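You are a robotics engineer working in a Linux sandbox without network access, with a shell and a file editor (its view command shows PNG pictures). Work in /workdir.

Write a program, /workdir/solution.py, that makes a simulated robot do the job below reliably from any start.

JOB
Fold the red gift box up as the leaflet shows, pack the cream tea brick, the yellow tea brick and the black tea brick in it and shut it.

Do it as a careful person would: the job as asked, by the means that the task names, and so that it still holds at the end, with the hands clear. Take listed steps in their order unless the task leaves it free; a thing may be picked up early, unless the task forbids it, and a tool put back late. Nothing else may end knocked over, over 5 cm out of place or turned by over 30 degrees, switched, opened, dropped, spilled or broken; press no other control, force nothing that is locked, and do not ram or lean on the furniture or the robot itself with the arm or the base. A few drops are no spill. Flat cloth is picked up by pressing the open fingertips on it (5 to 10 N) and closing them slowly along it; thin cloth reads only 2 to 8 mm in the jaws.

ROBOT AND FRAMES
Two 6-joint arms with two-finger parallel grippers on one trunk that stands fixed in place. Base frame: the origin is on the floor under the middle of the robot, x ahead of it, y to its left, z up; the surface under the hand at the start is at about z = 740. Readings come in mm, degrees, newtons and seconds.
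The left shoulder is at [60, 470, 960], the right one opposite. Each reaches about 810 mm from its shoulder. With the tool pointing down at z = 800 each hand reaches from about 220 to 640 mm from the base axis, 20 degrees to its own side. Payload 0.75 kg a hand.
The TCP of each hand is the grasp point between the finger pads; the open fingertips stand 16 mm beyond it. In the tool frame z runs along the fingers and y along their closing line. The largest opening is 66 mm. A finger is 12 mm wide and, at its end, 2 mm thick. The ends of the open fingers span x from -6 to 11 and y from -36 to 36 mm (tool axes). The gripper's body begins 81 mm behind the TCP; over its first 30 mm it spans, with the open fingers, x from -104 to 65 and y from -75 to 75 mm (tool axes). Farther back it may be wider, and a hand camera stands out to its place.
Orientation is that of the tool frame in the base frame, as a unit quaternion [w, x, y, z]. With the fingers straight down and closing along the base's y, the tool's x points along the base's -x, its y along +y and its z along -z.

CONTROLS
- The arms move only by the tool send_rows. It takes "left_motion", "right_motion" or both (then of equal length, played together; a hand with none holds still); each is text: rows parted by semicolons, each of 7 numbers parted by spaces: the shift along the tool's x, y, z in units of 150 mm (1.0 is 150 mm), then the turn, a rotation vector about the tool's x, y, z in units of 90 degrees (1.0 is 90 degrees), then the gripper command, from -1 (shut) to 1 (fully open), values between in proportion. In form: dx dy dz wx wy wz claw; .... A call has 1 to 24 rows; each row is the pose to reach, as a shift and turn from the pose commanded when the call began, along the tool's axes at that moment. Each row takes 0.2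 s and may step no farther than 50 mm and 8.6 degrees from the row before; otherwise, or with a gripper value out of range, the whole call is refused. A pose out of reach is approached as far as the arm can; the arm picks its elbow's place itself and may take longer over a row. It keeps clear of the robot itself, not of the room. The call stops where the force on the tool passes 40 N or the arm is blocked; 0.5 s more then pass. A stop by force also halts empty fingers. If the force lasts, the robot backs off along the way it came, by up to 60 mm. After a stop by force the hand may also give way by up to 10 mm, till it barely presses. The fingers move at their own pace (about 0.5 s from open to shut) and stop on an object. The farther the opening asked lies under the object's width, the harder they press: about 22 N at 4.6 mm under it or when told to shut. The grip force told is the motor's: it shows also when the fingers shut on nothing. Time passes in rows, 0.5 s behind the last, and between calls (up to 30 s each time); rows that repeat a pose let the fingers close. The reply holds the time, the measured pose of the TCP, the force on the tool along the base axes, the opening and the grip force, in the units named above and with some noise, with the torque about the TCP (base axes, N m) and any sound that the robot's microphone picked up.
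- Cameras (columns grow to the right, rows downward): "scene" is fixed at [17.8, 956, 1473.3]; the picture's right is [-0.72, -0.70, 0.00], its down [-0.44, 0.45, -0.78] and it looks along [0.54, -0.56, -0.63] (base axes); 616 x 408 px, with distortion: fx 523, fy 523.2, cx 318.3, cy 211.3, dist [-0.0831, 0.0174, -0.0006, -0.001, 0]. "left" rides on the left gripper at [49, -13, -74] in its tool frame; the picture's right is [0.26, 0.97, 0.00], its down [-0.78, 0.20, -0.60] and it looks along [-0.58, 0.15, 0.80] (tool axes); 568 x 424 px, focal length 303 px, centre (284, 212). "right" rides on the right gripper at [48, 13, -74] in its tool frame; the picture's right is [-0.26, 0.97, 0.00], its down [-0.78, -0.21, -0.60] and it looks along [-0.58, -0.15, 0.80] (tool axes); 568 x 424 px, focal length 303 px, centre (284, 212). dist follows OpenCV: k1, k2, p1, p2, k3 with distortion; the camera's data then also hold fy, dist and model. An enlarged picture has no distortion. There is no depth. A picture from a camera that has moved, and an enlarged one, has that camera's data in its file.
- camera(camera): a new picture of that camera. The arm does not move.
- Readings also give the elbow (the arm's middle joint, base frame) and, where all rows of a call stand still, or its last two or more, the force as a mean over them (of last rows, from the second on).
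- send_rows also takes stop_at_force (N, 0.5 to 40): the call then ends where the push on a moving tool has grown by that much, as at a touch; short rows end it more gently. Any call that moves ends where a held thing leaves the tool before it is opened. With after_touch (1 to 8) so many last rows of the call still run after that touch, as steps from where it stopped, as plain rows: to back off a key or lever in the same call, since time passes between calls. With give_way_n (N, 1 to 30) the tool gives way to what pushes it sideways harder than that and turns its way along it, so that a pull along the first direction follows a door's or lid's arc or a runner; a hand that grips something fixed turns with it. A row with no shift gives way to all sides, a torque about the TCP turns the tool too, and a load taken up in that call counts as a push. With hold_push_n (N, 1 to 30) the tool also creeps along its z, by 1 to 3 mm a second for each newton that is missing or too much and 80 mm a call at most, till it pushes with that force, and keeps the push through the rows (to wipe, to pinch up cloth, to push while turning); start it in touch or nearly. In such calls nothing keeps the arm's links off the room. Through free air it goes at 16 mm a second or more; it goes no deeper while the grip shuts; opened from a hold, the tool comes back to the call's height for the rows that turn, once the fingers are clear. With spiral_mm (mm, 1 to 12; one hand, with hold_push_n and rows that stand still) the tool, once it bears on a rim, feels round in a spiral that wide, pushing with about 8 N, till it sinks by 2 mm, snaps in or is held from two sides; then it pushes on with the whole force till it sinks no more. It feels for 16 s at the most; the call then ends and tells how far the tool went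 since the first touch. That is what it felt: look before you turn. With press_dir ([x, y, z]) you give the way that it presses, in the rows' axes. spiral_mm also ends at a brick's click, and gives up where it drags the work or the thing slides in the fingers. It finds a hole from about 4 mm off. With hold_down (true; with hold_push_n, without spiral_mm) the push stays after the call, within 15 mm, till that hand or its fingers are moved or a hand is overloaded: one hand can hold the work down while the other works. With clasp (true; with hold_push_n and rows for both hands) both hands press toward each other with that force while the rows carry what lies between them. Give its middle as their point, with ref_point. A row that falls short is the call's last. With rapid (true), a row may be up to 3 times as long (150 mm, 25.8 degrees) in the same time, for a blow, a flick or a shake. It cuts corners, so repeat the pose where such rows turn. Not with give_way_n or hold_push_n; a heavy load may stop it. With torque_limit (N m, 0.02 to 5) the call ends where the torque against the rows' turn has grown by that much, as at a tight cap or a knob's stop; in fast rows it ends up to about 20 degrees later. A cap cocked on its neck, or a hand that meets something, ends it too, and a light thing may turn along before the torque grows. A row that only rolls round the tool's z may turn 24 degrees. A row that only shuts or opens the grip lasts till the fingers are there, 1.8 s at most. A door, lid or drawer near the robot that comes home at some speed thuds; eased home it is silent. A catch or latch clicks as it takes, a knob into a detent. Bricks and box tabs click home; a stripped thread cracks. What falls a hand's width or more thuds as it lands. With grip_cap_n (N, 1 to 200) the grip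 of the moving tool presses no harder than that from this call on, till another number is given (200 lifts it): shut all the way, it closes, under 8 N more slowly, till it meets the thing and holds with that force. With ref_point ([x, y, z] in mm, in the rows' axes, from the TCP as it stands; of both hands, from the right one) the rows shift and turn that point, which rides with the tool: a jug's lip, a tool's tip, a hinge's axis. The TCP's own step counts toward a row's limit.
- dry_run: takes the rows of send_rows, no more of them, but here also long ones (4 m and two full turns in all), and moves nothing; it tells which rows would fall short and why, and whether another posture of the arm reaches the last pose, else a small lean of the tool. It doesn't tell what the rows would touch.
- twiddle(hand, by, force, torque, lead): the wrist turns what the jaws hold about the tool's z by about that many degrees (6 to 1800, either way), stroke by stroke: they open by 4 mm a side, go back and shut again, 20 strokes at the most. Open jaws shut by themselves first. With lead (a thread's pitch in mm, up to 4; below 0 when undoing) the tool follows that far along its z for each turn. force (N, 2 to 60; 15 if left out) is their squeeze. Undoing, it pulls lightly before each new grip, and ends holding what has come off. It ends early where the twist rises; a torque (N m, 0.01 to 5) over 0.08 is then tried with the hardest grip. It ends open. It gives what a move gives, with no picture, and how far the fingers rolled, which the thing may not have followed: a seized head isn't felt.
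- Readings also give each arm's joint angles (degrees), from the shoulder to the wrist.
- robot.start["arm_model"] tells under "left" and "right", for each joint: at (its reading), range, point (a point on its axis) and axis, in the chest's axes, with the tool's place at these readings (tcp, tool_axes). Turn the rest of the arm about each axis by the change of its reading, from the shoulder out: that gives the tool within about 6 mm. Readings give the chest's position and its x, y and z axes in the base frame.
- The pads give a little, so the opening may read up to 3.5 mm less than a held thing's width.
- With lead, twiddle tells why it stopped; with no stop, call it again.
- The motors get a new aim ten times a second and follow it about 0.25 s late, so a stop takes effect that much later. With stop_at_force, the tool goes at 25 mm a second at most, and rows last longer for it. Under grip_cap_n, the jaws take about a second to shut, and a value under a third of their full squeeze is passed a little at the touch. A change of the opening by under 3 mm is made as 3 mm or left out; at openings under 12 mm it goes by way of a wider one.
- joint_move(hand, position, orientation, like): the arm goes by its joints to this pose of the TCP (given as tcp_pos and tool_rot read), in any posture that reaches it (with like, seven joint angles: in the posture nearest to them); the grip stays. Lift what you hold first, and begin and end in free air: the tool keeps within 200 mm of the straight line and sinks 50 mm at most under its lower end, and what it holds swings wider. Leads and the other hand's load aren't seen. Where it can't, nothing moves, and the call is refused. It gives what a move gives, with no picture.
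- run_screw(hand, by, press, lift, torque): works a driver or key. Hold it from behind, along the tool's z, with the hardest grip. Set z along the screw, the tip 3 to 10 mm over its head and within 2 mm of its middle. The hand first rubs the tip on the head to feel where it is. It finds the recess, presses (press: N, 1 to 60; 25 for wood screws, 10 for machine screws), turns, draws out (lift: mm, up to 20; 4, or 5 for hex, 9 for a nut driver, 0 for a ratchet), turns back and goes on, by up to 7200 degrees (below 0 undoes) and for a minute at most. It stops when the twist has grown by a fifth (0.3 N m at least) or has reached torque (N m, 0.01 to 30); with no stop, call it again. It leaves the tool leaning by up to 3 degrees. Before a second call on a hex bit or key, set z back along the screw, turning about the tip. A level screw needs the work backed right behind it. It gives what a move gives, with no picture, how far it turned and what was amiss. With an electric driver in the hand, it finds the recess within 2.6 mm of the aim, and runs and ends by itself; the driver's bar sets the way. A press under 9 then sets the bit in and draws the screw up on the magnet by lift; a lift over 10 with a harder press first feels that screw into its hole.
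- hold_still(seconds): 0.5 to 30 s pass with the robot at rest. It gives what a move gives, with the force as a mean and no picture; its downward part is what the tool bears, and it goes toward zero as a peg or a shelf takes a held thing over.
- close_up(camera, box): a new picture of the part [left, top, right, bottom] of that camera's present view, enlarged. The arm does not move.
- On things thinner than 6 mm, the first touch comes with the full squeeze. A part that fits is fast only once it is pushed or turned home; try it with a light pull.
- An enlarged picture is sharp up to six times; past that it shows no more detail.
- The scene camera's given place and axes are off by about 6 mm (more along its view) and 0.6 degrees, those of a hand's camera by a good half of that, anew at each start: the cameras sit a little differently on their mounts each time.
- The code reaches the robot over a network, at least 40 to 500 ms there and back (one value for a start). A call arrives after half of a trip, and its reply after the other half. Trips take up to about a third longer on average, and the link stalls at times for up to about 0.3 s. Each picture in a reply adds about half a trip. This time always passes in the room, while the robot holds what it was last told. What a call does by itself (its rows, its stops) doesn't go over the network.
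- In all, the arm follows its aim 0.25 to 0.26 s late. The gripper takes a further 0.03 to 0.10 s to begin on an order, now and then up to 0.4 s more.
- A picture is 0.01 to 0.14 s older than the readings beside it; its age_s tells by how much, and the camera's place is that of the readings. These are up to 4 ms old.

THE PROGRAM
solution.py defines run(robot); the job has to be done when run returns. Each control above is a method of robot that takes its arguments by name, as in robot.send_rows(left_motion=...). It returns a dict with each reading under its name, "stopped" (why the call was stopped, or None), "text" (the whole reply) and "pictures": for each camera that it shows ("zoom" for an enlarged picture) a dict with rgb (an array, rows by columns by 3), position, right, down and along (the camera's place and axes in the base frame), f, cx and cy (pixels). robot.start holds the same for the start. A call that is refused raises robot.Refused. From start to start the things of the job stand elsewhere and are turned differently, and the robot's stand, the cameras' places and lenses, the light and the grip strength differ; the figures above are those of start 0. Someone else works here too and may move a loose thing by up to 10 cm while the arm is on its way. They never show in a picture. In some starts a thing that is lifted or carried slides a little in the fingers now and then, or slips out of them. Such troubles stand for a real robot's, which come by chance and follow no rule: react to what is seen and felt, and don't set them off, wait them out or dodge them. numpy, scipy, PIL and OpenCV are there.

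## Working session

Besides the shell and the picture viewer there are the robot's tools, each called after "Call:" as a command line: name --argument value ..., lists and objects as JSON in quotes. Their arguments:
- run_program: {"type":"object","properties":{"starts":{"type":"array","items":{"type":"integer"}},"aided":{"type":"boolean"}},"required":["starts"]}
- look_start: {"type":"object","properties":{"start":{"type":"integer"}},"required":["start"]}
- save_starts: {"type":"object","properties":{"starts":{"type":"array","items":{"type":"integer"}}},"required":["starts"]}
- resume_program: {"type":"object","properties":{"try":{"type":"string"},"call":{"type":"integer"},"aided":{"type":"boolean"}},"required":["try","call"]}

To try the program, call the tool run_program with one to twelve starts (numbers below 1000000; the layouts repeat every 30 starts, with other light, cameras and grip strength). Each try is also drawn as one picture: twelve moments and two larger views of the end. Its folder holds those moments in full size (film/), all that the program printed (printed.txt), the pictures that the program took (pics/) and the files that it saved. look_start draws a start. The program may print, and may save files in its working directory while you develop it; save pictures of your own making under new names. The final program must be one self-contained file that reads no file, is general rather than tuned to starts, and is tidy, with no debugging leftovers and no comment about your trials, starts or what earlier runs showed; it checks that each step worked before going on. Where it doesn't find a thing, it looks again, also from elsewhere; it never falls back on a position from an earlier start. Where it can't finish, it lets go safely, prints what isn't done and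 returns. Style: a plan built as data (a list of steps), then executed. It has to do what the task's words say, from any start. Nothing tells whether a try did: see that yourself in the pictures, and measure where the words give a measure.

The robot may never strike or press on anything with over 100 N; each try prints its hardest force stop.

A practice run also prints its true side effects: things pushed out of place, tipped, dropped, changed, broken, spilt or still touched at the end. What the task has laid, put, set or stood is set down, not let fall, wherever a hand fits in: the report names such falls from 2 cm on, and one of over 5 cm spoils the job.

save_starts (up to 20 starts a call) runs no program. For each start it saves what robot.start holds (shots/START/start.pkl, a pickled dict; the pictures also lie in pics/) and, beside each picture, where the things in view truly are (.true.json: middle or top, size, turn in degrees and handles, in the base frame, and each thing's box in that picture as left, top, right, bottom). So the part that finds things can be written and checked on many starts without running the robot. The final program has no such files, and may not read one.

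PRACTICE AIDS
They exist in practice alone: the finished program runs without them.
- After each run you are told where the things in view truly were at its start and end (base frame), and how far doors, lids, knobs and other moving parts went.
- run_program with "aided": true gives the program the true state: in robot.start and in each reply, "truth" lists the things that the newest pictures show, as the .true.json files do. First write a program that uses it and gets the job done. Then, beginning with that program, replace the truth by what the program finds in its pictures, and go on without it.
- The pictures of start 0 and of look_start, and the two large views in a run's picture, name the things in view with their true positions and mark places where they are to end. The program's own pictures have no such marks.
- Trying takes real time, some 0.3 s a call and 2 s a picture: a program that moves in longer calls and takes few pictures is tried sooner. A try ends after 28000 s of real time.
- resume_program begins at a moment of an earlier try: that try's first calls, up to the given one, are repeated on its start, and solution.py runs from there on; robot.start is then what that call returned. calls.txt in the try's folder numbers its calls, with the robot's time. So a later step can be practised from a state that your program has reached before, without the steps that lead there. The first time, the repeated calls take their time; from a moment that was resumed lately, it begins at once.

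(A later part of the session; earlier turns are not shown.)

```bash
cd /workdir; cat src/a_geom.py src/b_box.py src/c_view.py
```

```text
"""Folds the red gift box, packs the three tea bricks and shuts the lid.

The arms are soft and read some degrees off, so both are first calibrated on the flat blank, and a hand looks at
the box again just before it touches it. PLAN, at the end of the file, lists the steps; each is checked in pictures.
"""
import copy
import re
from collections import namedtuple

import cv2
import numpy as np
from scipy import linalg, ndimage
from scipy.spatial.transform import Rotation

U, V, UP = np.eye(3)


class Trouble(Exception):
    """Something that keeps a step from going on."""


# ---------------------------------------------------------------- rigid poses

def unit(v):
    v = np.asarray(v, float)
    return v / np.linalg.norm(v)


def rot(axis, degrees):
    return cv2.Rodrigues(unit(axis) * np.radians(degrees))[0]


def spin(axis, degrees):
    """A turn about the x (0), y (1) or z (2) axis."""
    c, s = np.cos(np.radians(degrees)), np.sin(np.radians(degrees))
    i, j = (axis + 1) % 3, (axis + 2) % 3
    R = np.eye(3)
    R[i, i], R[i, j], R[j, i], R[j, j] = c, -s, s, c
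    return R


def pose(R=None, p=(0, 0, 0)):
    T = np.eye(4)
    if R is not None:
        T[:3, :3] = R
    T[:3, 3] = p
    return T


def shift(by):
    return pose(None, by)


def inv(T):
    return pose(T[:3, :3].T, -T[:3, :3].T @ T[:3, 3])


def apply(T, points):
    return np.asarray(points, float) @ T[:3, :3].T + T[:3, 3]


def about(point, axis, degrees):
    """The motion that turns about the line through point along axis."""
    R, point = rot(axis, degrees), np.asarray(point, float)
    return pose(R, point - R @ point)


def twist(x):
    """A small motion from a shift (mm) and a rotation vector (degrees)."""
    return pose(cv2.Rodrigues(np.radians(x[3:6]))[0], x[:3])


def untwist(T):
    return np.r_[T[:3, 3], np.degrees(Rotation.from_matrix(T[:3, :3]).as_rotvec())]


def blend(A, B, s):
    turn = Rotation.from_matrix(A[:3, :3].T @ B[:3, :3]).as_rotvec()
    return pose(A[:3, :3] @ Rotation.from_rotvec(s * turn).as_matrix(), (1 - s) * A[:3, 3] + s * B[:3, 3])


def axes(z, y):
    """Tool axes with the fingers along z that close, as nearly as may be, along y."""
    z = unit(z)
    x = unit(np.cross(y, z))
    return np.column_stack([x, np.cross(z, x), z])


def flat(x, y, yaw, z=0.0):
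    return pose(rot(UP, yaw), (x, y, z))


def yaw_of(T):
    return float(np.degrees(np.arctan2(T[1, 0], T[0, 0])))


def heading(degrees):
    return rot(UP, degrees) @ U


def wrap(degrees):
    return (degrees + 180.0) % 360.0 - 180.0


# ---------------------------------------------------------------- the box
# Box frame: origin on the table under the floor's middle, U to the right side, V to the lid.

CARD = 3.0
MID = CARD / 2


class Panel:
    """A flat piece of the blank; it turns upward about its crease, which is its outline's last edge."""

    def __init__(self, parent, outline, creases=()):
        self.parent = parent
        self.outline = np.array(outline, float)
        a, b = self.outline[-1], self.outline[0]
        self.pivot = np.r_[(a + b) / 2, MID]
        along = unit(np.r_[b - a, 0])
        out = np.cross(UP, along)
        self.out = out * np.sign(out[:2] @ (self.outline.mean(0) - a))
        self.axis = np.cross(self.out, UP)
        self.length = float(((self.outline - a) @ self.out[:2]).max())
        self.creases = set(creases) | {len(outline) - 1}

    def edges(self):
        """Each edge's start, its run, its outward normal and whether it is a crease."""
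        ring = np.c_[self.outline, np.zeros(len(self.outline))]
        runs = np.roll(ring, -1, 0) - ring
        sense = np.sign(np.cross(ring, runs)[:, 2].sum())
        return [(a, run, sense * unit(np.cross(run, UP)), k in self.creases) for k, (a, run) in enumerate(zip(ring, runs))]


def both_halves(half):
    return half + [(-x, y) for x, y in reversed(half)]


def make_panels():
    panels = {
        "floor": Panel(None, both_halves([(101.5, -61.5), (101.5, 61.5)]), (0, 1, 2)),
        "front": Panel("floor", both_halves([(102.2, -61.5), (102.2, -106.5)]), (1,)),
        "top": Panel("front", both_halves([(98.6, -106.5), (98.5, -113.3)]), (1,)),
        "inner": Panel("top", both_halves([(98.5, -113.3), (95.7, -156.8), (73, -156.8), (71.3, -159.8),
                                           (40.2, -159.8), (38.5, -156.8)])),
        "back": Panel("floor", both_halves([(101, 61.5), (101, 106.5)]), (1,)),
        "lid": Panel("back", both_halves([(97.3, 106.5), (97.3, 219.5)]), (0, 1, 2)),
        "flap": Panel("lid", both_halves([(91.6, 219.5), (80.5, 255.7)])),
    }
    for name, s in (("right", 1), ("left", -1)):
        def mirrored(points):
            return [(s * x, y) for x, y in points]
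        panels[name + " side"] = Panel(
            "floor", mirrored([(101.5, -58.2), (146, -58.2), (146, 58.2), (101.5, 58.2)]), (0, 2))
        panels[name + " front ear"] = Panel(
            name + " side", mirrored([(104.6, -58.2), (104.6, -117.1), (134.4, -117.1), (144.2, -97.2), (144.2, -58.2)]))
        panels[name + " back ear"] = Panel(
            name + " side", mirrored([(104.6, 58.2), (104.6, 110), (134.4, 110), (144.2, 90.2), (144.2, 58.2)]))
        panels[name + " wing"] = Panel(
            "lid", mirrored([(97.3, 112.6), (102.7, 112.8), (112.4, 119), (121.8, 131), (133.6, 152.3),
                             (133.6, 197.5), (97.3, 212.8)]))
    return panels


PANELS = make_panels()
FOLDS = [name for name in PANELS if name != "floor"]
MIDDLE = np.array([0.0, 48.0, 0.0])             # of the whole blank


def panel_poses(angles):
    """For each panel, the motion from its place in the flat blank to its place at these fold angles."""
    poses = {}
    for name, panel in PANELS.items():
        poses[name] = np.eye(4) if panel.parent is None else \
            poses[panel.parent] @ about(panel.pivot, panel.axis, angles.get(name, 0.0))
    return poses


def springs_back_to(angle):
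    """Where a crease comes to rest after it was bent this far."""
    return max(0.575 * (angle - 14), 0.0)


# ---------------------------------------------------------------- pictures

RED = 0.3                                       # the least redness of the box's faces


class View:
    """One picture with its lens; `read` is the camera's pose as the robot gives it."""

    def __init__(self, name, picture):
        self.name = name
        self.rgb = np.asarray(picture["rgb"])[..., :3]
        given = np.column_stack([picture["right"], picture["down"], picture["along"]])
        left, _, right = np.linalg.svd(given)
        self.read = pose(left @ right, picture["position"])
        self.f = np.array([picture["f"], picture.get("fy", picture["f"])], float)
        self.centre = np.array([picture["cx"], picture["cy"]], float) - 0.5
        self.dist = picture.get("dist")
        self.height, self.width = self.rgb.shape[:2]
        self.hidden = np.zeros((self.height, self.width), bool)
        self.smooth = cv2.GaussianBlur(self.rgb.astype(np.float32), (0, 0), 0.8)
        self.redness = (self.smooth[..., 0] - self.smooth[..., 1:].max(2)) / (self.smooth[..., 0] + 8)

    def project(self, points):
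        """Pixels of points that are given in the camera's frame."""
        xy = points[..., :2] / np.maximum(points[..., 2:], 1.0)
        if self.dist is not None:
            k1, k2, p1, p2, k3 = self.dist
            x, y = xy[..., 0], xy[..., 1]
            r2 = np.minimum(x * x + y * y, 1.5)
            gain = 1 + r2 * (k1 + r2 * (k2 + r2 * k3))
            xy = np.stack([x * gain + 2 * p1 * x * y + p2 * (r2 + 2 * x * x),
                           y * gain + p1 * (r2 + 2 * y * y) + 2 * p2 * x * y], -1)
        return xy * self.f + self.centre

    def shows(self, pixels, margin=2):
        x, y = pixels[..., 0], pixels[..., 1]
        inside = (x >= margin) & (x < self.width - 1 - margin) & (y >= margin) & (y < self.height - 1 - margin)
        return inside & ~self.hidden[np.clip(y, 0, self.height - 1).astype(int), np.clip(x, 0, self.width - 1).astype(int)]

    @staticmethod
    def sample(image, pixels):
        return cv2.remap(image, np.float32(pixels), None, cv2.INTER_LINEAR, borderMode=cv2.BORDER_REPLICATE)

    def chart(self, camera, plane, radius, cell):
        """The pixels of a square grid round the origin of a plane, and which of them are in sight."""
        steps = np.arange(-radius, radius + cell / 2, cell)
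        grid = np.stack(np.meshgrid(steps, steps, [0.0]), -1)[:, :, 0]
        seen = apply(inv(camera) @ plane, grid)
        pixels = self.project(seen)
        return pixels, self.shows(pixels) & (seen[..., 2] > 30)

    def hide(self, camera, hulls, margin=5):
        """Marks what these convex bodies cover."""
        mask = np.zeros(self.hidden.shape, np.uint8)
        for hull in hulls:
            seen = apply(inv(camera), hull)
            near, far = seen[seen[:, 2] < 8], seen[seen[:, 2] >= 8]
            cuts = [a + (b - a) * (8 - a[2]) / (b[2] - a[2]) for a in near for b in far]
            if len(far):
                pixels = np.clip(self.project(np.vstack([far] + cuts)), -20000, 20000)
                cv2.fillConvexPoly(mask, cv2.convexHull(np.int32(pixels)), 1)
        self.hidden |= cv2.dilate(mask, np.ones((2 * margin + 1,) * 2, np.uint8)) > 0
```

```bash
cd /workdir; cat src/d_fit.py src/e_arm.py
```

```text
# ---------------------------------------------------------------- the box in pictures

def make_rim(spacing=4.0):
    """Points along the edges of both faces of each panel: place, direction, panel, and whether on a crease."""
    rows = []
    for index, panel in enumerate(PANELS.values()):
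        for start, run, _, crease in panel.edges():
            count = int(np.linalg.norm(run) / spacing)
            rows += [(start + run * (k + 0.5) / count + z * UP, unit(run), index, crease) for k in range(count) for z in (0, CARD)]
    return [np.array(column) for column in zip(*rows)]


def make_solids(most=9):
    """The planes that bound each panel, and which of them look red; cut edges do not."""
    solids, red = [], []
    for panel in PANELS.values():
        walls = [(np.r_[normal, -normal @ start], crease) for start, _, normal, crease in panel.edges()
                 if ((panel.outline - start[:2]) @ normal[:2]).max() < 0.01]
        walls += [((0, 0, -1, 0), True)] + [((0, 0, 1, -CARD), True)] * (most - len(walls) - 1)
        solids.append([plane for plane, _ in walls])
        red.append([is_red for _, is_red in walls])
    return np.array(solids, float), np.array(red)


RIM, RIM_ALONG, RIM_OWNER, RIM_CREASE = make_rim()
SOLIDS, SOLID_RED = make_solids()


def place_points(poses, points, owners):
    stack = np.array(list(poses.values()))[owners]
    return np.einsum("nij,nj->ni", stack[:, :3, :3], points) + stack[:, :3, 3]


def cast(poses, eye, rays):
    """For rays from the eye: after how many of their lengths they meet the box, which panel, and whether it is red."""
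    depth, owner, red = np.full(len(rays), np.inf), np.full(len(rays), -1), np.zeros(len(rays), bool)
    for index, (planes, T) in enumerate(zip(SOLIDS, poses.values())):
        planes = planes @ inv(T)
        rate = planes[:, :3] @ rays.T + 1e-12
        reach = -(planes @ np.r_[eye, 1])[:, None] / rate
        entries = np.where(rate < 0, reach, -np.inf)
        enter = entries.max(0)
        hit = (enter > 0) & (enter < np.minimum(np.where(rate > 0, reach, np.inf).min(0), depth))
        depth[hit], owner[hit], red[hit] = enter[hit], index, SOLID_RED[index][entries[:, hit].argmax(0)]
    return depth, owner, red


def red_borders(view, camera, angles):
    """The rim points at which a camera (in the box frame) should see red end: index, pixel, way out of the red."""
    poses, eye, back = panel_poses(angles), camera[:3, 3], inv(camera)
    placed = place_points(poses, RIM, RIM_OWNER)
    seen = apply(back, placed)
    index = np.flatnonzero((seen[:, 2] > 30) & view.shows(view.project(seen)))
    placed, seen, owner = placed[index], seen[index], RIM_OWNER[index]
    turns, sight = np.array(list(poses.values()))[owner, :3, :3], placed - eye
    along = np.einsum("nij,nj->ni", turns, RIM_ALONG[index])
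    across = np.cross(along, sight)
    across *= 0.8 * seen[:, 2:] / view.f[0] / (np.linalg.norm(across, axis=1, keepdims=True) + 1e-9)
    depth, hit, red = (a.reshape(2, -1) for a in cast(poses, eye, np.vstack([sight + across, sight - across])))
    far_face = np.sum(turns[:, :, 2] * sight, 1) * (RIM[index, 2] - MID) > 0
    keep = (red[0] != red[1]) & (hit == owner).any(0) & (depth.min(0) > 0.97)
    keep &= ~(far_face & ~RIM_CREASE[index] & (red & (hit == owner)).any(0))
    pixels = view.project(seen)
    normal = (view.project(apply(back, placed + along)) - pixels)[:, ::-1] * [1, -1]
    outward = view.project(apply(back, placed + across * np.where(red[1], 1, -1)[:, None])) - pixels
    normal *= np.sign(np.sum(normal * outward, 1, keepdims=True)) / (np.linalg.norm(normal, axis=1, keepdims=True) + 1e-9)
    return index[keep], pixels[keep], normal[keep]


def match_rim(view, camera, angles, reach):
    """Finds the red's end within reach (pixels) of where it should be; also gives the panels of all points sought."""
    index, pixels, normal = red_borders(view, camera, angles)
    if len(index) == 0:
        return (index, normal, pixels), index
    steps = np.arange(-reach - 1.5, reach + 1.51, 0.5)
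    line = pixels[:, None] + steps[:, None] * normal[:, None]
    redness, colour = view.sample(view.redness, line), view.sample(view.smooth, line)
    fall = (redness[:, :-6] - redness[:, 6:]) * (redness[:, :-6] > RED) * view.shows(line[:, 3:-3])
    slope = np.linalg.norm(colour[:, 2:-4] - colour[:, 4:-2], axis=2)
    steps, rows = steps[3:-3], np.arange(len(index))
    peak = (slope >= np.roll(slope, 1, 1)) & (slope > np.roll(slope, -1, 1)) & (fall > 0.1)
    peak[:, [0, -1]] = False
    best = np.argmax(peak * fall * np.exp(-0.5 * (steps / reach) ** 2), 1)
    low, mid, high = (slope[rows, best + k] for k in (-1, 0, 1))
    offset = steps[best] + 0.25 * (low - high) / np.minimum(low - 2 * mid + high, -1e-6)
    found = peak[rows, best]
    return (index[found], normal[found], (pixels + offset[:, None] * normal)[found]), RIM_OWNER[index]


def search_box(view, camera, angles, near, radius, cell=5):
    """The two poses round a point of the table at which the box's outline covers the red of a picture best."""
    pixels, shown = view.chart(camera, shift(near), radius + 300, cell)
    votes = np.float32(np.where(view.sample(view.redness, pixels) > RED, 1, -1) * shown)
    eye, poses, found = camera[:3, 3] - near, panel_poses(angles), []
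    rings = [apply(poses[name], np.c_[panel.outline, np.full(len(panel.outline), MID)]) for name, panel in PANELS.items()]
    for yaw in range(0, 360, 5):
        shape = np.zeros((600 // cell + 1,) * 2, np.uint8)
        for ring in rings:
            ring = apply(flat(0, 0, yaw), ring)
            shadow = eye + (ring - eye) * eye[2] / np.maximum(eye[2] - ring[:, 2:], 30)
            cv2.fillPoly(shape, [np.int32((shadow[:, :2] + 300) / cell * 16)], 1, shift=4)
        _, score, _, corner = cv2.minMaxLoc(cv2.matchTemplate(votes, np.float32(shape), cv2.TM_CCORR))
        found.append((score, *(near[:2] + np.multiply(corner, cell) - radius), yaw))
    first = max(found)
    second = max(other for other in found if abs(wrap(other[3] - first[3])) > 40)
    return [flat(*best[1:], near[2]) for best in (first, second)]


# ---------------------------------------------------------------- the bricks in pictures

BRICK = np.array([44.0, 76.0, 18.0])
PRINT_FIT = 0.2
PRINT_STROKES = [(2.5, -10, -21, 10, -21), (2.5, -4.3, -23.5, -4.3, -18.5), (2.5, 4.3, -23.5, 4.3, -18.5),
                 (2.5, 0, -18.5, -10, -12), (2.5, 0, -18.5, 10, -12), (2.3, -7, -10.3, 7, -10.3), (2.5, 0, -14, 0, -3),
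                 (2.3, -4.5, -7.3, -8.5, -3.8), (2.3, 4.5, -7.3, 8.5, -3.8)]


def make_print(fine=8, radius=44):
    """The ink on a brick's top (a frame, the sign for tea and two lines of words), `fine` pixels to the mm."""
    ink = np.zeros((2 * radius * fine + 1,) * 2, np.float32)

    def pixel(x, y):
        return round((x + radius) * fine), round((y + radius) * fine)

    cv2.rectangle(ink, pixel(-18.5, -34.5), pixel(18.5, 34.5), 1.0, fine)
    for width, *ends in PRINT_STROKES:
        cv2.line(ink, pixel(*ends[:2]), pixel(*ends[2:]), 1.0, round(width * fine))
    cv2.rectangle(ink, pixel(-12, 7.5), pixel(12, 14), 0.42, -1)
    cv2.rectangle(ink, pixel(-8.3, 18), pixel(8.3, 24.5), 0.38, -1)
    face = cv2.rectangle(np.zeros_like(ink), pixel(-21, -37), pixel(21, 37), 1.0, -1)
    ink = cv2.GaussianBlur(ink, (0, 0), fine)
    return (ink - ink[face > 0].mean()) * face


PRINT = make_print()


def print_match(ink, yaw):
    """How well the print, turned by yaw, fits at each place of a map of ink (1 pixel to the mm)."""
    turn = spin(2, -yaw)[:2, :2] * 8
    pattern = cv2.warpAffine(PRINT, np.c_[turn, 8 * 44 - turn @ [44, 44]], (89, 89), flags=cv2.INTER_LINEAR | cv2.WARP_INVERSE_MAP)
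    return cv2.matchTemplate(ink, pattern / np.linalg.norm(pattern), cv2.TM_CCORR)


def spot_bricks(view, camera, plane, radius):
    """The bricks that lie on a plane within a radius of its origin: for each colour, (fit, pose)."""
    pixels, shown = view.chart(camera, plane @ shift(BRICK[2] * UP), radius + 44, 1.0)
    colour = view.sample(view.smooth, pixels)
    light = cv2.GaussianBlur(np.log(colour[..., 1] + 12), (0, 0), 0.6)
    disc, found = cv2.getStructuringElement(cv2.MORPH_ELLIPSE, (9, 9)), {}
    for kind, names in ((cv2.MORPH_BLACKHAT, ("cream", "yellow")), (cv2.MORPH_TOPHAT, ("black", "black"))):
        ink = np.sqrt(cv2.morphologyEx(light, kind, disc) + 0.02)
        ink = np.float32((ink - cv2.blur(ink, (41, 41))) * shown)
        energy = 56 * np.sqrt(cv2.blur(ink * ink, (57, 57))[44:-44, 44:-44] + 0.002)
        fits, yaws = np.full(energy.shape, -1.0), np.zeros(energy.shape)
        for yaw in range(0, 360, 5):
            fit = print_match(ink, yaw) / energy
            fits, yaws = np.maximum(fit, fits), np.where(fit > fits, yaw, yaws)
        for _ in range(4):
            _, fit, _, (x, y) = cv2.minMaxLoc(fits)
            cv2.circle(fits, (x, y), 35, -1.0, -1)
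            patch = ink[y:y + 89, x:x + 89]
            yaw = max(yaws[y, x] + np.arange(-3, 4), key=lambda turn: print_match(patch, turn)[0, 0])
            red, _, blue = np.percentile(colour[y + 28:y + 61, x + 28:x + 61], 80, (0, 1))
            name = names[int(blue < 0.5 * red)]
            if fit > found.get(name, (PRINT_FIT,))[0]:
                found[name] = fit, plane @ flat(x - radius, y - radius, yaw)
    return found


# ---------------------------------------------------------------- the arms

HANDS = ("left", "right")
FULL_OPENING = 66.0
JOINTS = [0, 1, 3, 4, 5, 6]
UPPER_ARM, FOREARM, HAND = np.array([59.55, 0, 300.0]), 300.0, 199.7
TOOL_AT_ZERO = np.array([[0.0, 0, 1], [0, 1, 0], [-1, 0, 0]])
TIP = np.array([3.2, 0.0, 16.0])                # the middle between the fingertips, in the tool frame


def from_reading(position, quaternion):
    w, x, y, z = quaternion
    return pose(Rotation.from_quat([x, y, z, w]).as_matrix(), position)


def camera_mount(hand):
    side = 1 if hand == "left" else -1
    return pose(spin(2, -90 - 14.88 * side) @ spin(0, 36.6) @ spin(2, 180), (48.55, -12.9 * side, -74.8))


def finger_hull(side, opening):
    """The corners of one finger in the tool frame."""
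    rings = [(16, -1.7, 8.1, 0, 2), (-39, -21, 19.5, 5, 26), (-56, -28, 27, 7, 27), (-81, -22, 22, 9, 30)]
    return np.array([(x, side * (opening / 2 + y), z) for z, x0, x1, y0, y1 in rings for x in (x0, x1) for y in (y0, y1)])


def block(xs, ys, zs):
    return np.array([(x, y, z) for x in xs for y in ys for z in zs], float)


HAND_BLOCKS = [block((-36, 36), (-75, 75), (-112, -81)), block((34, 65), (-28, 28), (-92, -62)),
               block((-135, -75), (-25, 25), (-150, -92)), block((-80, 30), (-32, 32), (-215, -110))]


class Chain:
    """The six joints of one arm."""

    def __init__(self, hand, start):
        model = start["arm_model"][hand]
        self.mirror = -1 if hand == "left" else 1
        self.shoulder = np.add(start["chest position"], model["point"][1])
        self.range = np.array(model["range"])[JOINTS]

    def forward(self, q):
        """The tool's pose, and a point on each joint's axis with its direction."""
        m = self.mirror
        R1 = spin(2, m * q[0])
        R3 = R1 @ spin(1, q[1] + q[2] - 90)
        R4 = R3 @ spin(0, m * q[3])
        R5 = R4 @ spin(1, q[4])
        elbow = self.shoulder + R1 @ spin(1, q[1]) @ UPPER_ARM
        wrist = elbow + FOREARM * R3[:, 0]
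        return (pose(R5 @ spin(0, m * q[5]) @ TOOL_AT_ZERO, wrist + HAND * R5[:, 0]),
                np.array([self.shoulder, self.shoulder, elbow, wrist, wrist, wrist]),
                np.array([m * UP, R1[:, 1], R1[:, 1], m * R3[:, 0], R4[:, 1], m * R5[:, 0]]))

    def inverse(self, T):
        """The joint angles for a pose, elbow up and wrist bent down, and their least distance from a limit."""
        m, upper = self.mirror, np.linalg.norm(UPPER_ARM)
        wrist = T[:3, 3] - HAND * T[:3, 2] - self.shoulder
        far = np.linalg.norm(wrist)
        excess = max(far - upper - FOREARM, 0)
        bend = np.arccos(np.clip((far ** 2 - upper ** 2 - FOREARM ** 2) / (2 * upper * FOREARM), -1, 1))
        lean = np.arctan2(np.hypot(*wrist[:2]), wrist[2]) - np.arctan2(FOREARM * np.sin(bend), upper + FOREARM * np.cos(bend))
        crank = np.arctan2(UPPER_ARM[0], UPPER_ARM[2])
        q = np.degrees([m * np.arctan2(wrist[1], wrist[0]), lean - crank, bend + crank, 0, 0, 0])
        W = (spin(2, m * q[0]) @ spin(1, q[1] + q[2] - 90)).T @ T[:3, :3] @ TOOL_AT_ZERO.T
        q[3:] = np.degrees([m * np.arctan2(W[1, 0], -W[2, 0]), np.arccos(np.clip(W[0, 0], -1, 1)), m * np.arctan2(W[0, 1], W[0, 2])])
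        room = min((q - self.range[:, 0]).min(), (self.range[:, 1] - q).min(), np.degrees(bend) - 10 - excess, q[4] - 8)
        return q, float(room)

    def load(self, q):
        """The torque (N m) of the arm's weight on each joint."""
        T, points, directions = self.forward(q)
        torque = np.zeros(6)
        for middle, weight, joints in (((points[1] + points[2]) / 2, 8.8, 2), ((points[2] + points[3]) / 2, 8.8, 4),
                                       ((points[3] + T[:3, 3]) / 2 - 12 * T[:3, 0], 9.8, 6)):
            lever = middle - points[:joints]
            torque[:joints] += weight * (lever[:, 0] * directions[:joints, 1] - lever[:, 1] * directions[:joints, 0]) / 1000
        return torque

    def hulls(self, q, opening):
        """Convex parts that enclose the arm; the first two are the fingers."""
        T, points, directions = self.forward(q)
        parts = [apply(T, part) for part in [finger_hull(1, opening), finger_hull(-1, opening)] + HAND_BLOCKS]
        for a, b in ((points[1], points[2]), (points[2], points[3])):
            link = pose(axes(b - a, directions[1]), a)
            parts.append(apply(link, block((-45, 45), (-50, 50), (-40, np.linalg.norm(b - a) + 30))))
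        return parts
```

```bash
cd /workdir; cat src/f_belief.py src/g_rig.py src/n_dbg.py
```

```text
# ---------------------------------------------------------------- what is known

def carries(fold, name):
    return name is not None and (name == fold or carries(fold, PANELS[name].parent))


CARRIES = np.array([[carries(fold, name) for fold in FOLDS] for name in PANELS], float)


def turn_effect(point, axis):
    """What one degree about an axis does to all points, as a shift at the origin and a turn."""
    turn = np.radians(axis)
    return np.r_[np.cross(point, turn), turn]


def pose_effects(T):
    return np.column_stack([np.r_[a, 0, 0, 0] for a in T[:3, :3].T] + [turn_effect(T[:3, 3], a) for a in T[:3, :3].T])


class Belief:
    """A Kalman filter over the errors of arms and cameras, the box's pose and its fold angles."""

    GIVING = [1, 2, 4]

    def __init__(self, chains, table):
        spreads = {"scene": [6, 6, 10, 0.6, 0.6, 0.6], "table": [3], "box": [0] * 6, "folds": [0] * len(FOLDS)}
        for hand in HANDS:
            spreads[hand + " joints"] = [2, 1, 1, 3, 3, 3]
            spreads[hand + " give"] = [0.04, 0.06, 0.2]
            spreads[hand + " mount"] = [2.5, 2.5, 3.5, 0.35, 0.35, 0.35]
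        ends = np.cumsum([len(s) for s in spreads.values()])
        self.at = {name: np.arange(end - len(s), end) for (name, s), end in zip(spreads.items(), ends)}
        self.P = np.diag(np.concatenate(list(spreads.values())) ** 2.0)
        self.x = np.zeros(len(self.P))
        self.x[self.at["table"]] = table
        self.chains = chains

    @property
    def table(self):
        return float(self.x[self.at["table"]][0])

    @property
    def box(self):
        x, y, yaw, lift, roll, pitch = self.x[self.at["box"]]
        return flat(x, y, yaw, self.table + lift) @ pose(spin(0, roll) @ spin(1, pitch))

    @property
    def angles(self):
        return dict(zip(FOLDS, self.x[self.at["folds"]]))

    def spread(self, fold):
        k = self.at["folds"][FOLDS.index(fold)]
        return float(np.sqrt(self.P[k, k]))

    def reset(self, index, value, spread):
        self.x[index] = value
        self.P[index, :] = self.P[:, index] = 0
        self.P[index, index] = np.square(spread)

    def set_box(self, T, shift, turn):
        self.reset(self.at["box"], [T[0, 3], T[1, 3], yaw_of(T), 0, 0, 0], [shift, shift, turn, 0.05, 0.02, 0.02])

    def set_fold(self, fold, angle, spread):
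        self.reset(self.at["folds"][FOLDS.index(fold)], angle, spread)

    def joint_error(self, hand, q):
        error = self.x[self.at[hand + " joints"]].copy()
        error[self.GIVING] += self.x[self.at[hand + " give"]] * self.extra_load(hand, q)
        return error

    def extra_load(self, hand, q):
        return self.chains[hand].load(q)[self.GIVING] - [9, 4, 0]

    def tool(self, hand, q):
        """Where the tool truly is when its joints read q."""
        return self.chains[hand].forward(q + self.joint_error(hand, q))[0]

    def camera(self, view):
        """The true pose of a picture's camera, and how each unknown moves it."""
        effects = np.zeros((6, len(self.x)))
        if view.name == "scene":
            T = view.read @ twist(self.x[self.at["scene"]])
            effects[:, self.at["scene"]] = pose_effects(T)
            return T, effects
        hand, chain = view.name, self.chains[view.name]
        q = chain.inverse(view.read @ inv(camera_mount(hand)))[0]
        tool, points, directions = chain.forward(q + self.joint_error(hand, q))
        T = tool @ camera_mount(hand) @ twist(self.x[self.at[hand + " mount"]])
        joints = np.column_stack([turn_effect(p, d) for p, d in zip(points, directions)])
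        effects[:, self.at[hand + " joints"]] = joints
        effects[:, self.at[hand + " give"]] = joints[:, self.GIVING] * self.extra_load(hand, q)
        effects[:, self.at[hand + " mount"]] = pose_effects(T)
        return T, effects

    @staticmethod
    def levers(view, camera, points, normal):
        """Pixels of points, and how far a shift and a turn of them moves each along its normal in the picture."""
        seen = apply(inv(camera), points)
        pull = normal * view.f / seen[:, 2:]
        pull = np.c_[pull, -np.sum(pull * seen[:, :2], 1) / seen[:, 2]] @ camera[:3, :3].T
        return view.project(seen), np.c_[pull, np.cross(points, pull)]

    def rim_misses(self, view, wobble, match):
        """How far (pixels) matched rim points lie off their targets, and the slopes of that."""
        index, normal, target = match
        points, owners = RIM[index], RIM_OWNER[index]
        camera, effects = self.camera(view)
        camera, box, poses = camera @ twist(wobble), self.box, panel_poses(self.angles)
        pixels, levers = self.levers(view, camera, apply(box, place_points(poses, points, owners)), normal)
        effects = -effects
        effects[2, self.at["table"]] = 1
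        effects[:, self.at["box"]] = pose_effects(flat(*box[:2, 3], 0, box[2, 3]))[:, [0, 1, 5, 2, 3, 4]]
        effects[:, self.at["box"][4:]] = pose_effects(box)[:, 3:5]
        creases = [(box @ poses[fold], PANELS[fold]) for fold in FOLDS]
        effects[:, self.at["folds"]] = np.column_stack([turn_effect(apply(T, p.pivot), T[:3, :3] @ p.axis) for T, p in creases])
        slopes = levers @ effects
        slopes[:, self.at["folds"]] *= CARRIES[owners]
        return np.sum((pixels - target) * normal, 1), slopes, -levers @ pose_effects(camera)

    def see_box(self, views, reaches=(28, 28, 20, 14, 9, 6, 4, 3)):
        """Takes in pictures of the box; returns the share of the rim in sight that is where the model puts it."""
        n, mean = len(self.x), self.x.copy()
        wobble = np.tile([0.4, 0.4, 0.4, 0.08, 0.08, 0.08], len(views))
        prior = linalg.block_diag(self.P, np.diag(wobble ** 2))
        values, vectors = np.linalg.eigh(prior)
        root = vectors * np.sqrt(np.maximum(values, 0))
        z, matches = np.zeros(len(prior)), []
        for reach in reaches:
            for turn in range(3):
                change = root @ z
                self.x, wobbles = mean + change[:n], change[n:].reshape(-1, 6)
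                if turn == 0:
                    matches = [match_rim(view, inv(self.box) @ self.camera(view)[0] @ twist(w), self.angles, reach)
                               for view, w in zip(views, wobbles)]
                H, g, misses = np.eye(len(z)), z.copy(), []
                for k, view in enumerate(views):
                    miss, slopes, own = self.rim_misses(view, wobbles[k], matches[k][0])
                    J = slopes @ root[:n] + own @ root[n + 6 * k:n + 6 * k + 6]
                    width = np.clip(np.linalg.norm(J, axis=1), 0.8, max(reach / 4, 0.8))
                    weight = 1 / (1 + (miss / width) ** 2) ** 2 / (1.5 * width) ** 2
                    H += J.T @ (weight[:, None] * J)
                    g += J.T @ (weight * miss)
                    misses.append(miss)
                z = z - np.linalg.solve(H, g)
        self.x = mean + (root @ z)[:n]
        self.P = root[:n] @ np.linalg.solve(H, root[:n].T)
        tried, met = np.zeros(len(PANELS)), np.zeros(len(PANELS))
        for (match, sought), miss in zip(matches, misses):
            tried += np.bincount(sought, minlength=len(PANELS))
            met += np.bincount(RIM_OWNER[match[0]][np.abs(miss) < 1.5], minlength=len(PANELS))
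        return met, tried

    def update(self, miss, slopes, noise):
        gain = np.linalg.solve(slopes @ self.P @ slopes.T + np.diag(np.square(noise)), slopes @ self.P).T
        self.x = self.x - gain @ miss
        self.P = self.P - gain @ slopes @ self.P

    def see_fingers(self, view):
        """Finds how the camera sits on its mount from the outline of the open fingers."""
        index = self.at[view.name + " mount"]
        edges = [((-1.68, 33, 15.9), (-0.349, 0.094, -1), np.arange(3, 45, 2.0)), ((-1.68, 33, 15.9), (1, 0, 0), np.arange(2, 9.0)),
                 ((8.14, 35, 15.9), (0.206, 0.419, -1), np.arange(3, 36, 1.5))]
        rows = np.array([np.array([np.add(a, np.multiply(s, d)), d, (2, 42, -5)]) * [1, side, 1]
                         for side in (1, -1) for a, d, steps in edges for s in steps])
        points, along, core = rows[:, 0], rows[:, 1], rows[:, 2]
        mean, P, brightness = self.x.copy(), self.P.copy(), view.smooth.max(2)
        for reach in (22, 22, 12, 6, 3, 3):
            camera = camera_mount(view.name) @ twist(self.x[index])
            pixels, ahead, middle = (view.project(apply(inv(camera), p)) for p in (points, points + along, core))
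            normal = (ahead - pixels)[:, ::-1] * [1, -1]
            normal *= np.sign(np.sum((pixels - middle) * normal, 1, keepdims=True)) / np.linalg.norm(normal, axis=1, keepdims=True)
            steps = np.arange(-reach - 0.5, reach + 0.51, 0.25)
            profile = view.sample(brightness, pixels[:, None] + steps[:, None] * normal[:, None])
            rise = profile[:, 4:] - profile[:, :-4]
            miss = -steps[2:-2][np.argmax(rise / (profile[:, :-4] + 30) ** 0.3, 1)]
            slopes = np.zeros((len(miss), len(mean)))
            slopes[:, index] = -self.levers(view, camera, points, normal)[1] @ pose_effects(camera)
            noise = np.maximum(reach / 3, 1.5) * (1 + (4 * miss / reach) ** 2) + 100 * (rise.max(1) < 4)
            before = miss + slopes @ (mean - self.x)
            self.x, self.P = mean.copy(), P.copy()
            self.update(before, slopes, noise)
        return float(np.mean(np.abs(miss) < 1))


# ---------------------------------------------------------------- moving

SAG = np.array([0, 0.16, 0.06, 0.6, 0.1, 2.0])              # degrees for each N m of the arm's weight
SOFTNESS = np.array([0.15, 0.2, 0.14, 0.5, 0.2, 2.0])       # degrees for each N m from outside
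STICTION = np.array([0.14, 0.45, 0.14, 0.14, 0.22, 0.16])   # degrees by which a joint trails without load
STICTION_LOAD = np.array([0, 0.075, 0.06, 0, 0, 0])


class Arm:
    """Turns wanted true poses into aims that allow for the arm's errors, sag and friction."""

    def __init__(self, hand, chain, belief, start):
        self.hand, self.chain, self.belief = hand, chain, belief
        self.opening = FULL_OPENING
        self.bias = np.zeros(6)
        self.note(start)
        self.rest()

    def rest(self):
        """After a stop the robot's aim is the pose that it reads."""
        self.aim, self.sent, self.way = self.chain.forward(self.q)[0], self.q.copy(), np.zeros(6)

    def note(self, reply):
        hand = self.hand
        self.q = self.chain.inverse(from_reading(reply[hand + "_tcp_pos"], reply[hand + "_tool_rot"]))[0]
        self.width = reply[hand + "_gripper_width"]
        self.force = np.array(reply[hand + "_wrist_force"])

    @property
    def tool(self):
        return self.belief.tool(self.hand, self.q)

    @property
    def tip(self):
        return apply(self.tool, TIP)

    def hulls(self):
        return self.chain.hulls(self.q + self.belief.joint_error(self.hand, self.q), self.width)

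    def reading_for(self, T):
        q, room = self.chain.inverse(T)
        if room < -4:
            raise Trouble(f"the {self.hand} hand does not reach {np.round(T[:3, 3])}")
        return q - self.belief.joint_error(self.hand, q)

    def aims(self, readings, pushes):
        """The poses to ask for so that the joints pass through these readings, pushing with these forces."""
        out, last = [], self.sent
        for q, push in zip(readings, pushes):
            load = self.chain.load(q)
            self.way = np.clip(self.way + (q - last) / 0.06, -1, 1)
            asked = q - SAG * load - self.bias + self.way * (STICTION + STICTION_LOAD * np.abs(load))
            if push is not None:
                T, points, directions = self.chain.forward(q)
                asked += SOFTNESS * (np.cross(directions, apply(T, TIP) - points) @ push) / 1000
            out.append(self.chain.forward(asked)[0])
            last = q
        self.sent = last
        return out


def spaced(start, poses, speed):
    """Poses from start through the given ones, at most `speed` mm (a degree counts as 4 mm) apart."""
    out = []
    for end in poses:
        step = untwist(inv(start) @ end)
        count = max(int(np.ceil(max(np.linalg.norm(step[:3]), 4 * np.linalg.norm(step[3:])) / speed)), 1)
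        out += [blend(start, end, (k + 1) / count) for k in range(count)]
        start = end
    return out


class Rig:
    """The robot: moves in true poses, and pictures that feed the belief."""

    def __init__(self, robot):
        self.robot = robot
        chains = {hand: Chain(hand, robot.start) for hand in HANDS}
        self.belief = Belief(chains, 740.0)
        self.arms = {hand: Arm(hand, chains[hand], self.belief, robot.start) for hand in HANDS}
        self.sounds = []

    def note(self, reply):
        for arm in self.arms.values():
            arm.note(reply)
        self.sounds += [line for line in reply["text"].splitlines() if "sound" in line or "heard" in line]

    def play(self, tracks, **options):
        """Sends, for each hand, rows of (aim, opening)."""
        count = max(len(track) for track in tracks.values())
        rows = {hand: [] for hand in tracks}
        last = {hand: self.arms[hand].aim for hand in tracks}
        for k in range(count):
            now = {hand: track[min(k, len(track) - 1)] for hand, track in tracks.items()}
            steps = np.array([untwist(inv(last[hand]) @ now[hand][0]) for hand in tracks])
            parts = int(max(np.linalg.norm(steps[:, :3], axis=1).max() / 48, np.linalg.norm(steps[:, 3:], axis=1).max() / 8)) + 1
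            for hand, (aim, opening) in now.items():
                rows[hand] += [(blend(last[hand], aim, (j + 1) / parts), opening) for j in range(parts)]
                last[hand] = aim
        for first in range(0, len(rows[hand]), 20):
            texts = {}
            for hand in tracks:
                arm, batch = self.arms[hand], rows[hand][first:first + 20]
                numbers = [np.r_[untwist(inv(arm.aim) @ aim) / ([150] * 3 + [90] * 3), 2 * opening / FULL_OPENING - 1]
                           for aim, opening in batch]
                texts[hand + "_motion"] = "; ".join(" ".join(f"{v:.6f}" for v in row) for row in numbers)
                arm.aim, arm.opening = batch[-1]
            reply = self.robot.send_rows(**texts, **options)
            self.note(reply)
            if reply["stopped"]:
                for hand in tracks:
                    self.arms[hand].rest()
                return reply["stopped"]
        return None

    def track(self, hand, poses, opening=None, push=None, speed=12.0):
        """Rows through these true poses; opening and push may be given for each pose."""
        arm, readings, openings, pushes = self.arms[hand], [], [], []
        start, was = self.belief.tool(hand, arm.sent), arm.opening
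        for k, end in enumerate(poses):
            wanted = was if opening is None else opening[k] if np.ndim(opening) else opening
            part = spaced(start, [end], speed)
            readings += [arm.reading_for(T) for T in part]
            openings += list(np.linspace(was, wanted, len(part) + 1)[1:])
            pushes += [push[k] if np.ndim(push) == 2 else push] * len(part)
            start, was = end, wanted
        return list(zip(arm.aims(readings, pushes), np.clip(openings, 0, FULL_OPENING)))

    def go(self, hand, *poses, cap=None, **how):
        return self.play({hand: self.track(hand, poses, **how)}, **({} if cap is None else {"grip_cap_n": cap}))

    def stiffness(self, hand):
        """The force (N) that each mm of lag of the fingertips stands for."""
        T, points, directions = self.arms[hand].chain.forward(self.arms[hand].q)
        J = np.cross(directions, apply(T, TIP) - points)
        return np.linalg.inv(J.T @ (np.radians(SOFTNESS)[:, None] * J) / 1000 + 0.1 * np.eye(3))

    def force_through(self, hand, poses, pushes, limit=24.0, every=4, within=1.5, **how):
        """Follows poses against a load: what the tips lag behind is added to the expected pushes."""
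        arm, extra = self.arms[hand], np.zeros(3)
        pushes = np.broadcast_to(pushes, (len(poses), 3))
        parts = [range(k, min(k + every, len(poses))) for k in range(0, len(poses), every)]
        for n, part in enumerate(parts + [[len(poses) - 1]] * 4):
            wanted = np.array([pushes[k] + extra for k in part])
            wanted *= np.minimum(1, limit / (np.linalg.norm(wanted, axis=1, keepdims=True) + 1e-9))
            if self.go(hand, *[poses[k] for k in part], push=wanted, **how):
                break
            lag = apply(poses[part[-1]], TIP) - arm.tip
            if n >= len(parts) - 1 and (np.linalg.norm(lag) < within or n >= len(parts) and np.linalg.norm(wanted[-1]) > limit - 0.1):
                break
            extra = wanted[-1] - pushes[part[-1]] + self.stiffness(hand) @ lag
        return wanted[-1]

    def settle(self, hand, within=1.0, tries=3):
        """In free air: trims the aim till the fingertips are where they were sent."""
        arm = self.arms[hand]
        for _ in range(tries):
            if np.linalg.norm(arm.tip - apply(self.belief.tool(hand, arm.sent), TIP)) < within:
                break
            error = arm.q - arm.sent
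            overshot = error * arm.way > 0
            arm.bias += np.clip(error, -0.5, 0.5) * (np.abs(error) > 0.06)
            arm.way = np.where(overshot & (np.abs(error) > 0.12), -np.sign(error), arm.way)
            self.play({hand: [(aim, arm.opening) for aim in arm.aims([arm.sent], [None])]})

    def swing(self, hand, goal, opening=None):
        """Goes by the joints from the present pose to another."""
        arm = self.arms[hand]
        start, end = arm.sent, arm.reading_for(goal)
        count = int(np.max(np.abs(end - start) / [4.5, 4.5, 4.5, 7, 7, 7.5])) + 2
        ease = (1 - np.cos(np.linspace(0, np.pi, count + 1)[1:])) / 4 + np.linspace(0, 0.5, count + 1)[1:]
        aims = arm.aims([start + s * (end - start) for s in ease], [None] * count)
        self.play({hand: [(aim, arm.opening if opening is None else opening) for aim in aims]})

    def view(self, name):
        view = View(name, self.robot.camera(camera=name)["pictures"][name])
        view.hide(self.belief.camera(view)[0], [part for hand, arm in self.arms.items()
                                                for part in arm.hulls()[:2 if hand == name else None]])
        return view
import pickle,os,sys
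from PIL import Image
np.set_printoptions(precision=1,suppress=True,linewidth=200)
TN={'front':'front wall','top':'wall top','inner':'inner wall','back':'back wall','flap':'lid flap','left wing':'left lid wing','right wing':'right lid wing'}
class Spy:
    """counts calls, remembers the truth"""
    def __init__(s,robot,n=0): s.r=robot; s.n=n; s.start=robot.start; s.Refused=robot.Refused; s.truth={}; s.keep(robot.start); s.log=[]
    def keep(s,r):
        s.fresh=set()
        for t in r.get('truth') or []:
            if t['name']!='tea brick': s.truth[t['name']]=t; s.fresh.add(t['name'])
        s.bricks=[t for t in r.get('truth') or [] if t['name']=='tea brick']
        if 'clock' in r: s.clock=r['clock']
    def __getattr__(s,name):
        def call(**k):
            s.n+=1
            r=getattr(s.r,name)(**k); s.keep(r); s.last=r
            extra=[l for l in r['text'].splitlines() if not l.startswith(('clock','left_','right_','chest','left joints','right joints')) and 'times; it' not in l and 'stops so far' not in l]
            if extra and name not in('camera','close_up'): print('   [%d]'%s.n,extra)
            return r
        return call
    def angles(s):
        return {f:s.truth['red gift box '+TN.get(f,f)]['now'] for f in FOLDS if 'red gift box '+TN.get(f,f) in s.fresh}
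    def show(s,tag=''):
        b=s.truth['red gift box']
        print('[%d %.0fs]'%(s.n,s.clock),tag,'box',[int(a) for a in b['centre']],int(b['yaw']),'tilt',b['tilt'],' '.join('%s=%d'%(''.join(w[0] for w in f.split()) if ' ' in f else f,a) for f,a in s.angles().items() if abs(a)>.5))
def save(rig,tag):
    r=rig.robot; rig.robot=None
    pickle.dump((r.n,rig),open(f'ck_{r.n}.pkl','wb')) if False else pickle.dump((r.n,{k:v for k,v in rig.__dict__.items() if k not in('belief','arms')},{k:v for k,v in rig.belief.__dict__.items() if k!='chains'},{h:{k:v for k,v in a.__dict__.items() if k not in('chain','belief')} for h,a in rig.arms.items()},{h:a.chain.__dict__ for h,a in rig.arms.items()}),open(f'ck_{r.n}.pkl','wb'))
    rig.robot=r; print('checkpoint',tag,'call',r.n)
def load(robot,path):
    n,rd,bd,ad,cd=pickle.load(open('/workdir/runs/'+path,'rb'))
    rig=Rig.__new__(Rig); rig.__dict__.update(rd); rig.robot=Spy(robot,n)
    ch={}
    for h in HANDS: ch[h]=Chain.__new__(Chain); ch[h].__dict__.update(cd[h])
    rig.belief=Belief.__new__(Belief); rig.belief.__dict__.update(bd); rig.belief.chains=ch; rig.arms={}
    for h in HANDS:
        a=Arm.__new__(Arm); a.__dict__.update(ad[h]); a.chain=ch[h]; a.belief=rig.belief; rig.arms[h]=a
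    return rig
def snap(rig,tag,at=(0,0,20),size=170):
    """scene close-up round a point of the box frame; prints the truth"""
    if not hasattr(rig,'scene'): return
    v=View('scene',rig.scene); P=apply(inv(v.read),apply(rig.belief.box,at)); u=v.project(P); w=size*v.f[0]/P[2]
    w=max(w,52); box=[int(max(u[0]-w,0)),int(max(u[1]-w*.66,0)),int(min(u[0]+w,v.width)),int(min(u[1]+w*.66,v.height))]
    im=np.ascontiguousarray(rig.robot.close_up(camera='scene',box=box)['pictures']['zoom']['rgb'])
    im=np.uint8(255*np.clip(im/np.percentile(im,99),0,1)**.7)
    cv2.putText(im,'%d %s'%(rig.robot.n,tag),(4,18),0,.6,(255,255,0),2); Image.fromarray(im).save('snap_%04d.jpg'%rig.robot.n)
    rig.robot.show(tag)
def overlay(rig,view,tag=''):
    be=rig.belief; C=inv(be.box)@be.camera(view)[0]; im=np.uint8(255*np.clip(view.rgb/np.percentile(view.rgb,99),0,1)**.7)
    (pts,own,nrm,tg),_=match_rim(view,C,be.angles,3); poses=panel_poses(be.angles)
    for n,P in PANELS.items():
        X=apply(inv(C)@poses[n],np.c_[P.outline,np.full(len(P.outline),MID)])
        if X[:,2].min()>10: cv2.polylines(im,[np.int32(view.project(X)*16)],True,(0,255,255),1,cv2.LINE_AA,4)
    for t in tg: im[int(np.clip(t[1]+.5,0,view.height-1)),int(np.clip(t[0]+.5,0,view.width-1))]=(255,255,0)
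    cv2.putText(im,'%d %s %s'%(rig.robot.n,view.name,tag),(4,18),0,.6,(255,255,0),2); Image.fromarray(im).save('snap_%04d%s.jpg'%(rig.robot.n,view.name[0]))
def hand_pose(tip,z,y):
    R=axes(z,y); return pose(R,np.asarray(tip)-R@TIP)
def best(rig,hand,T):
    F=T@about(TIP,UP,180)
    return max((T,F),key=lambda A:min(rig.arms[hand].chain.inverse(A)[1],20)-abs(rig.arms[hand].chain.inverse(A)[0][5])/20)
def look_pose(rig,hand,target,far,lean,roll):
    ch=rig.arms[hand].chain; out=unit(np.r_[(target-ch.shoulder)[:2],0]); side=np.cross(UP,out)
    R=rot(side,-lean[0])@rot(out,lean[1])@rot(UP,roll)@axes(-UP,side)
    sight=R@unit([-.4,0,.9])
    return pose(R,target-far*sight-R@camera_mount(hand)[:3,3])
def lift(T,z): return pose(None,z*UP)@T
def st(rig,h,tag=''):
    a=rig.arms[h]; B=inv(rig.belief.box); print(' ',tag,h[0],apply(B@a.tool,TIP+[0,a.width/2,0]),apply(B@a.tool,TIP-[0,a.width/2,0]),'w',a.width,'F',a.force.round(),'g',rig.robot.last.get(h+'_finger_force'),ang(rig))
def ang(rig):
    b=rig.robot.truth['red gift box']
    now=rig.robot.angles(); old=LASTANG.copy(); LASTANG.update({f:a for f,a in now.items() if abs(a-old.get(f,0))>.9})
    return '| %s t%s '%([int(c) for c in b['centre'][:2]],b['tilt'])+' '.join('%s=%.0f'%(''.join(w[0] for w in f.split()) if ' ' in f else f,a) for f,a in now.items() if abs(a-old.get(f,0))>.9)
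LASTANG={}
def true_box(rig):
    b=rig.robot.truth['red gift box']; rig.belief.set_box(flat(*b['centre'][:2],b['yaw']),1,1); B=rig.belief.box
    return B,B[:3,0],B[:3,1]
```

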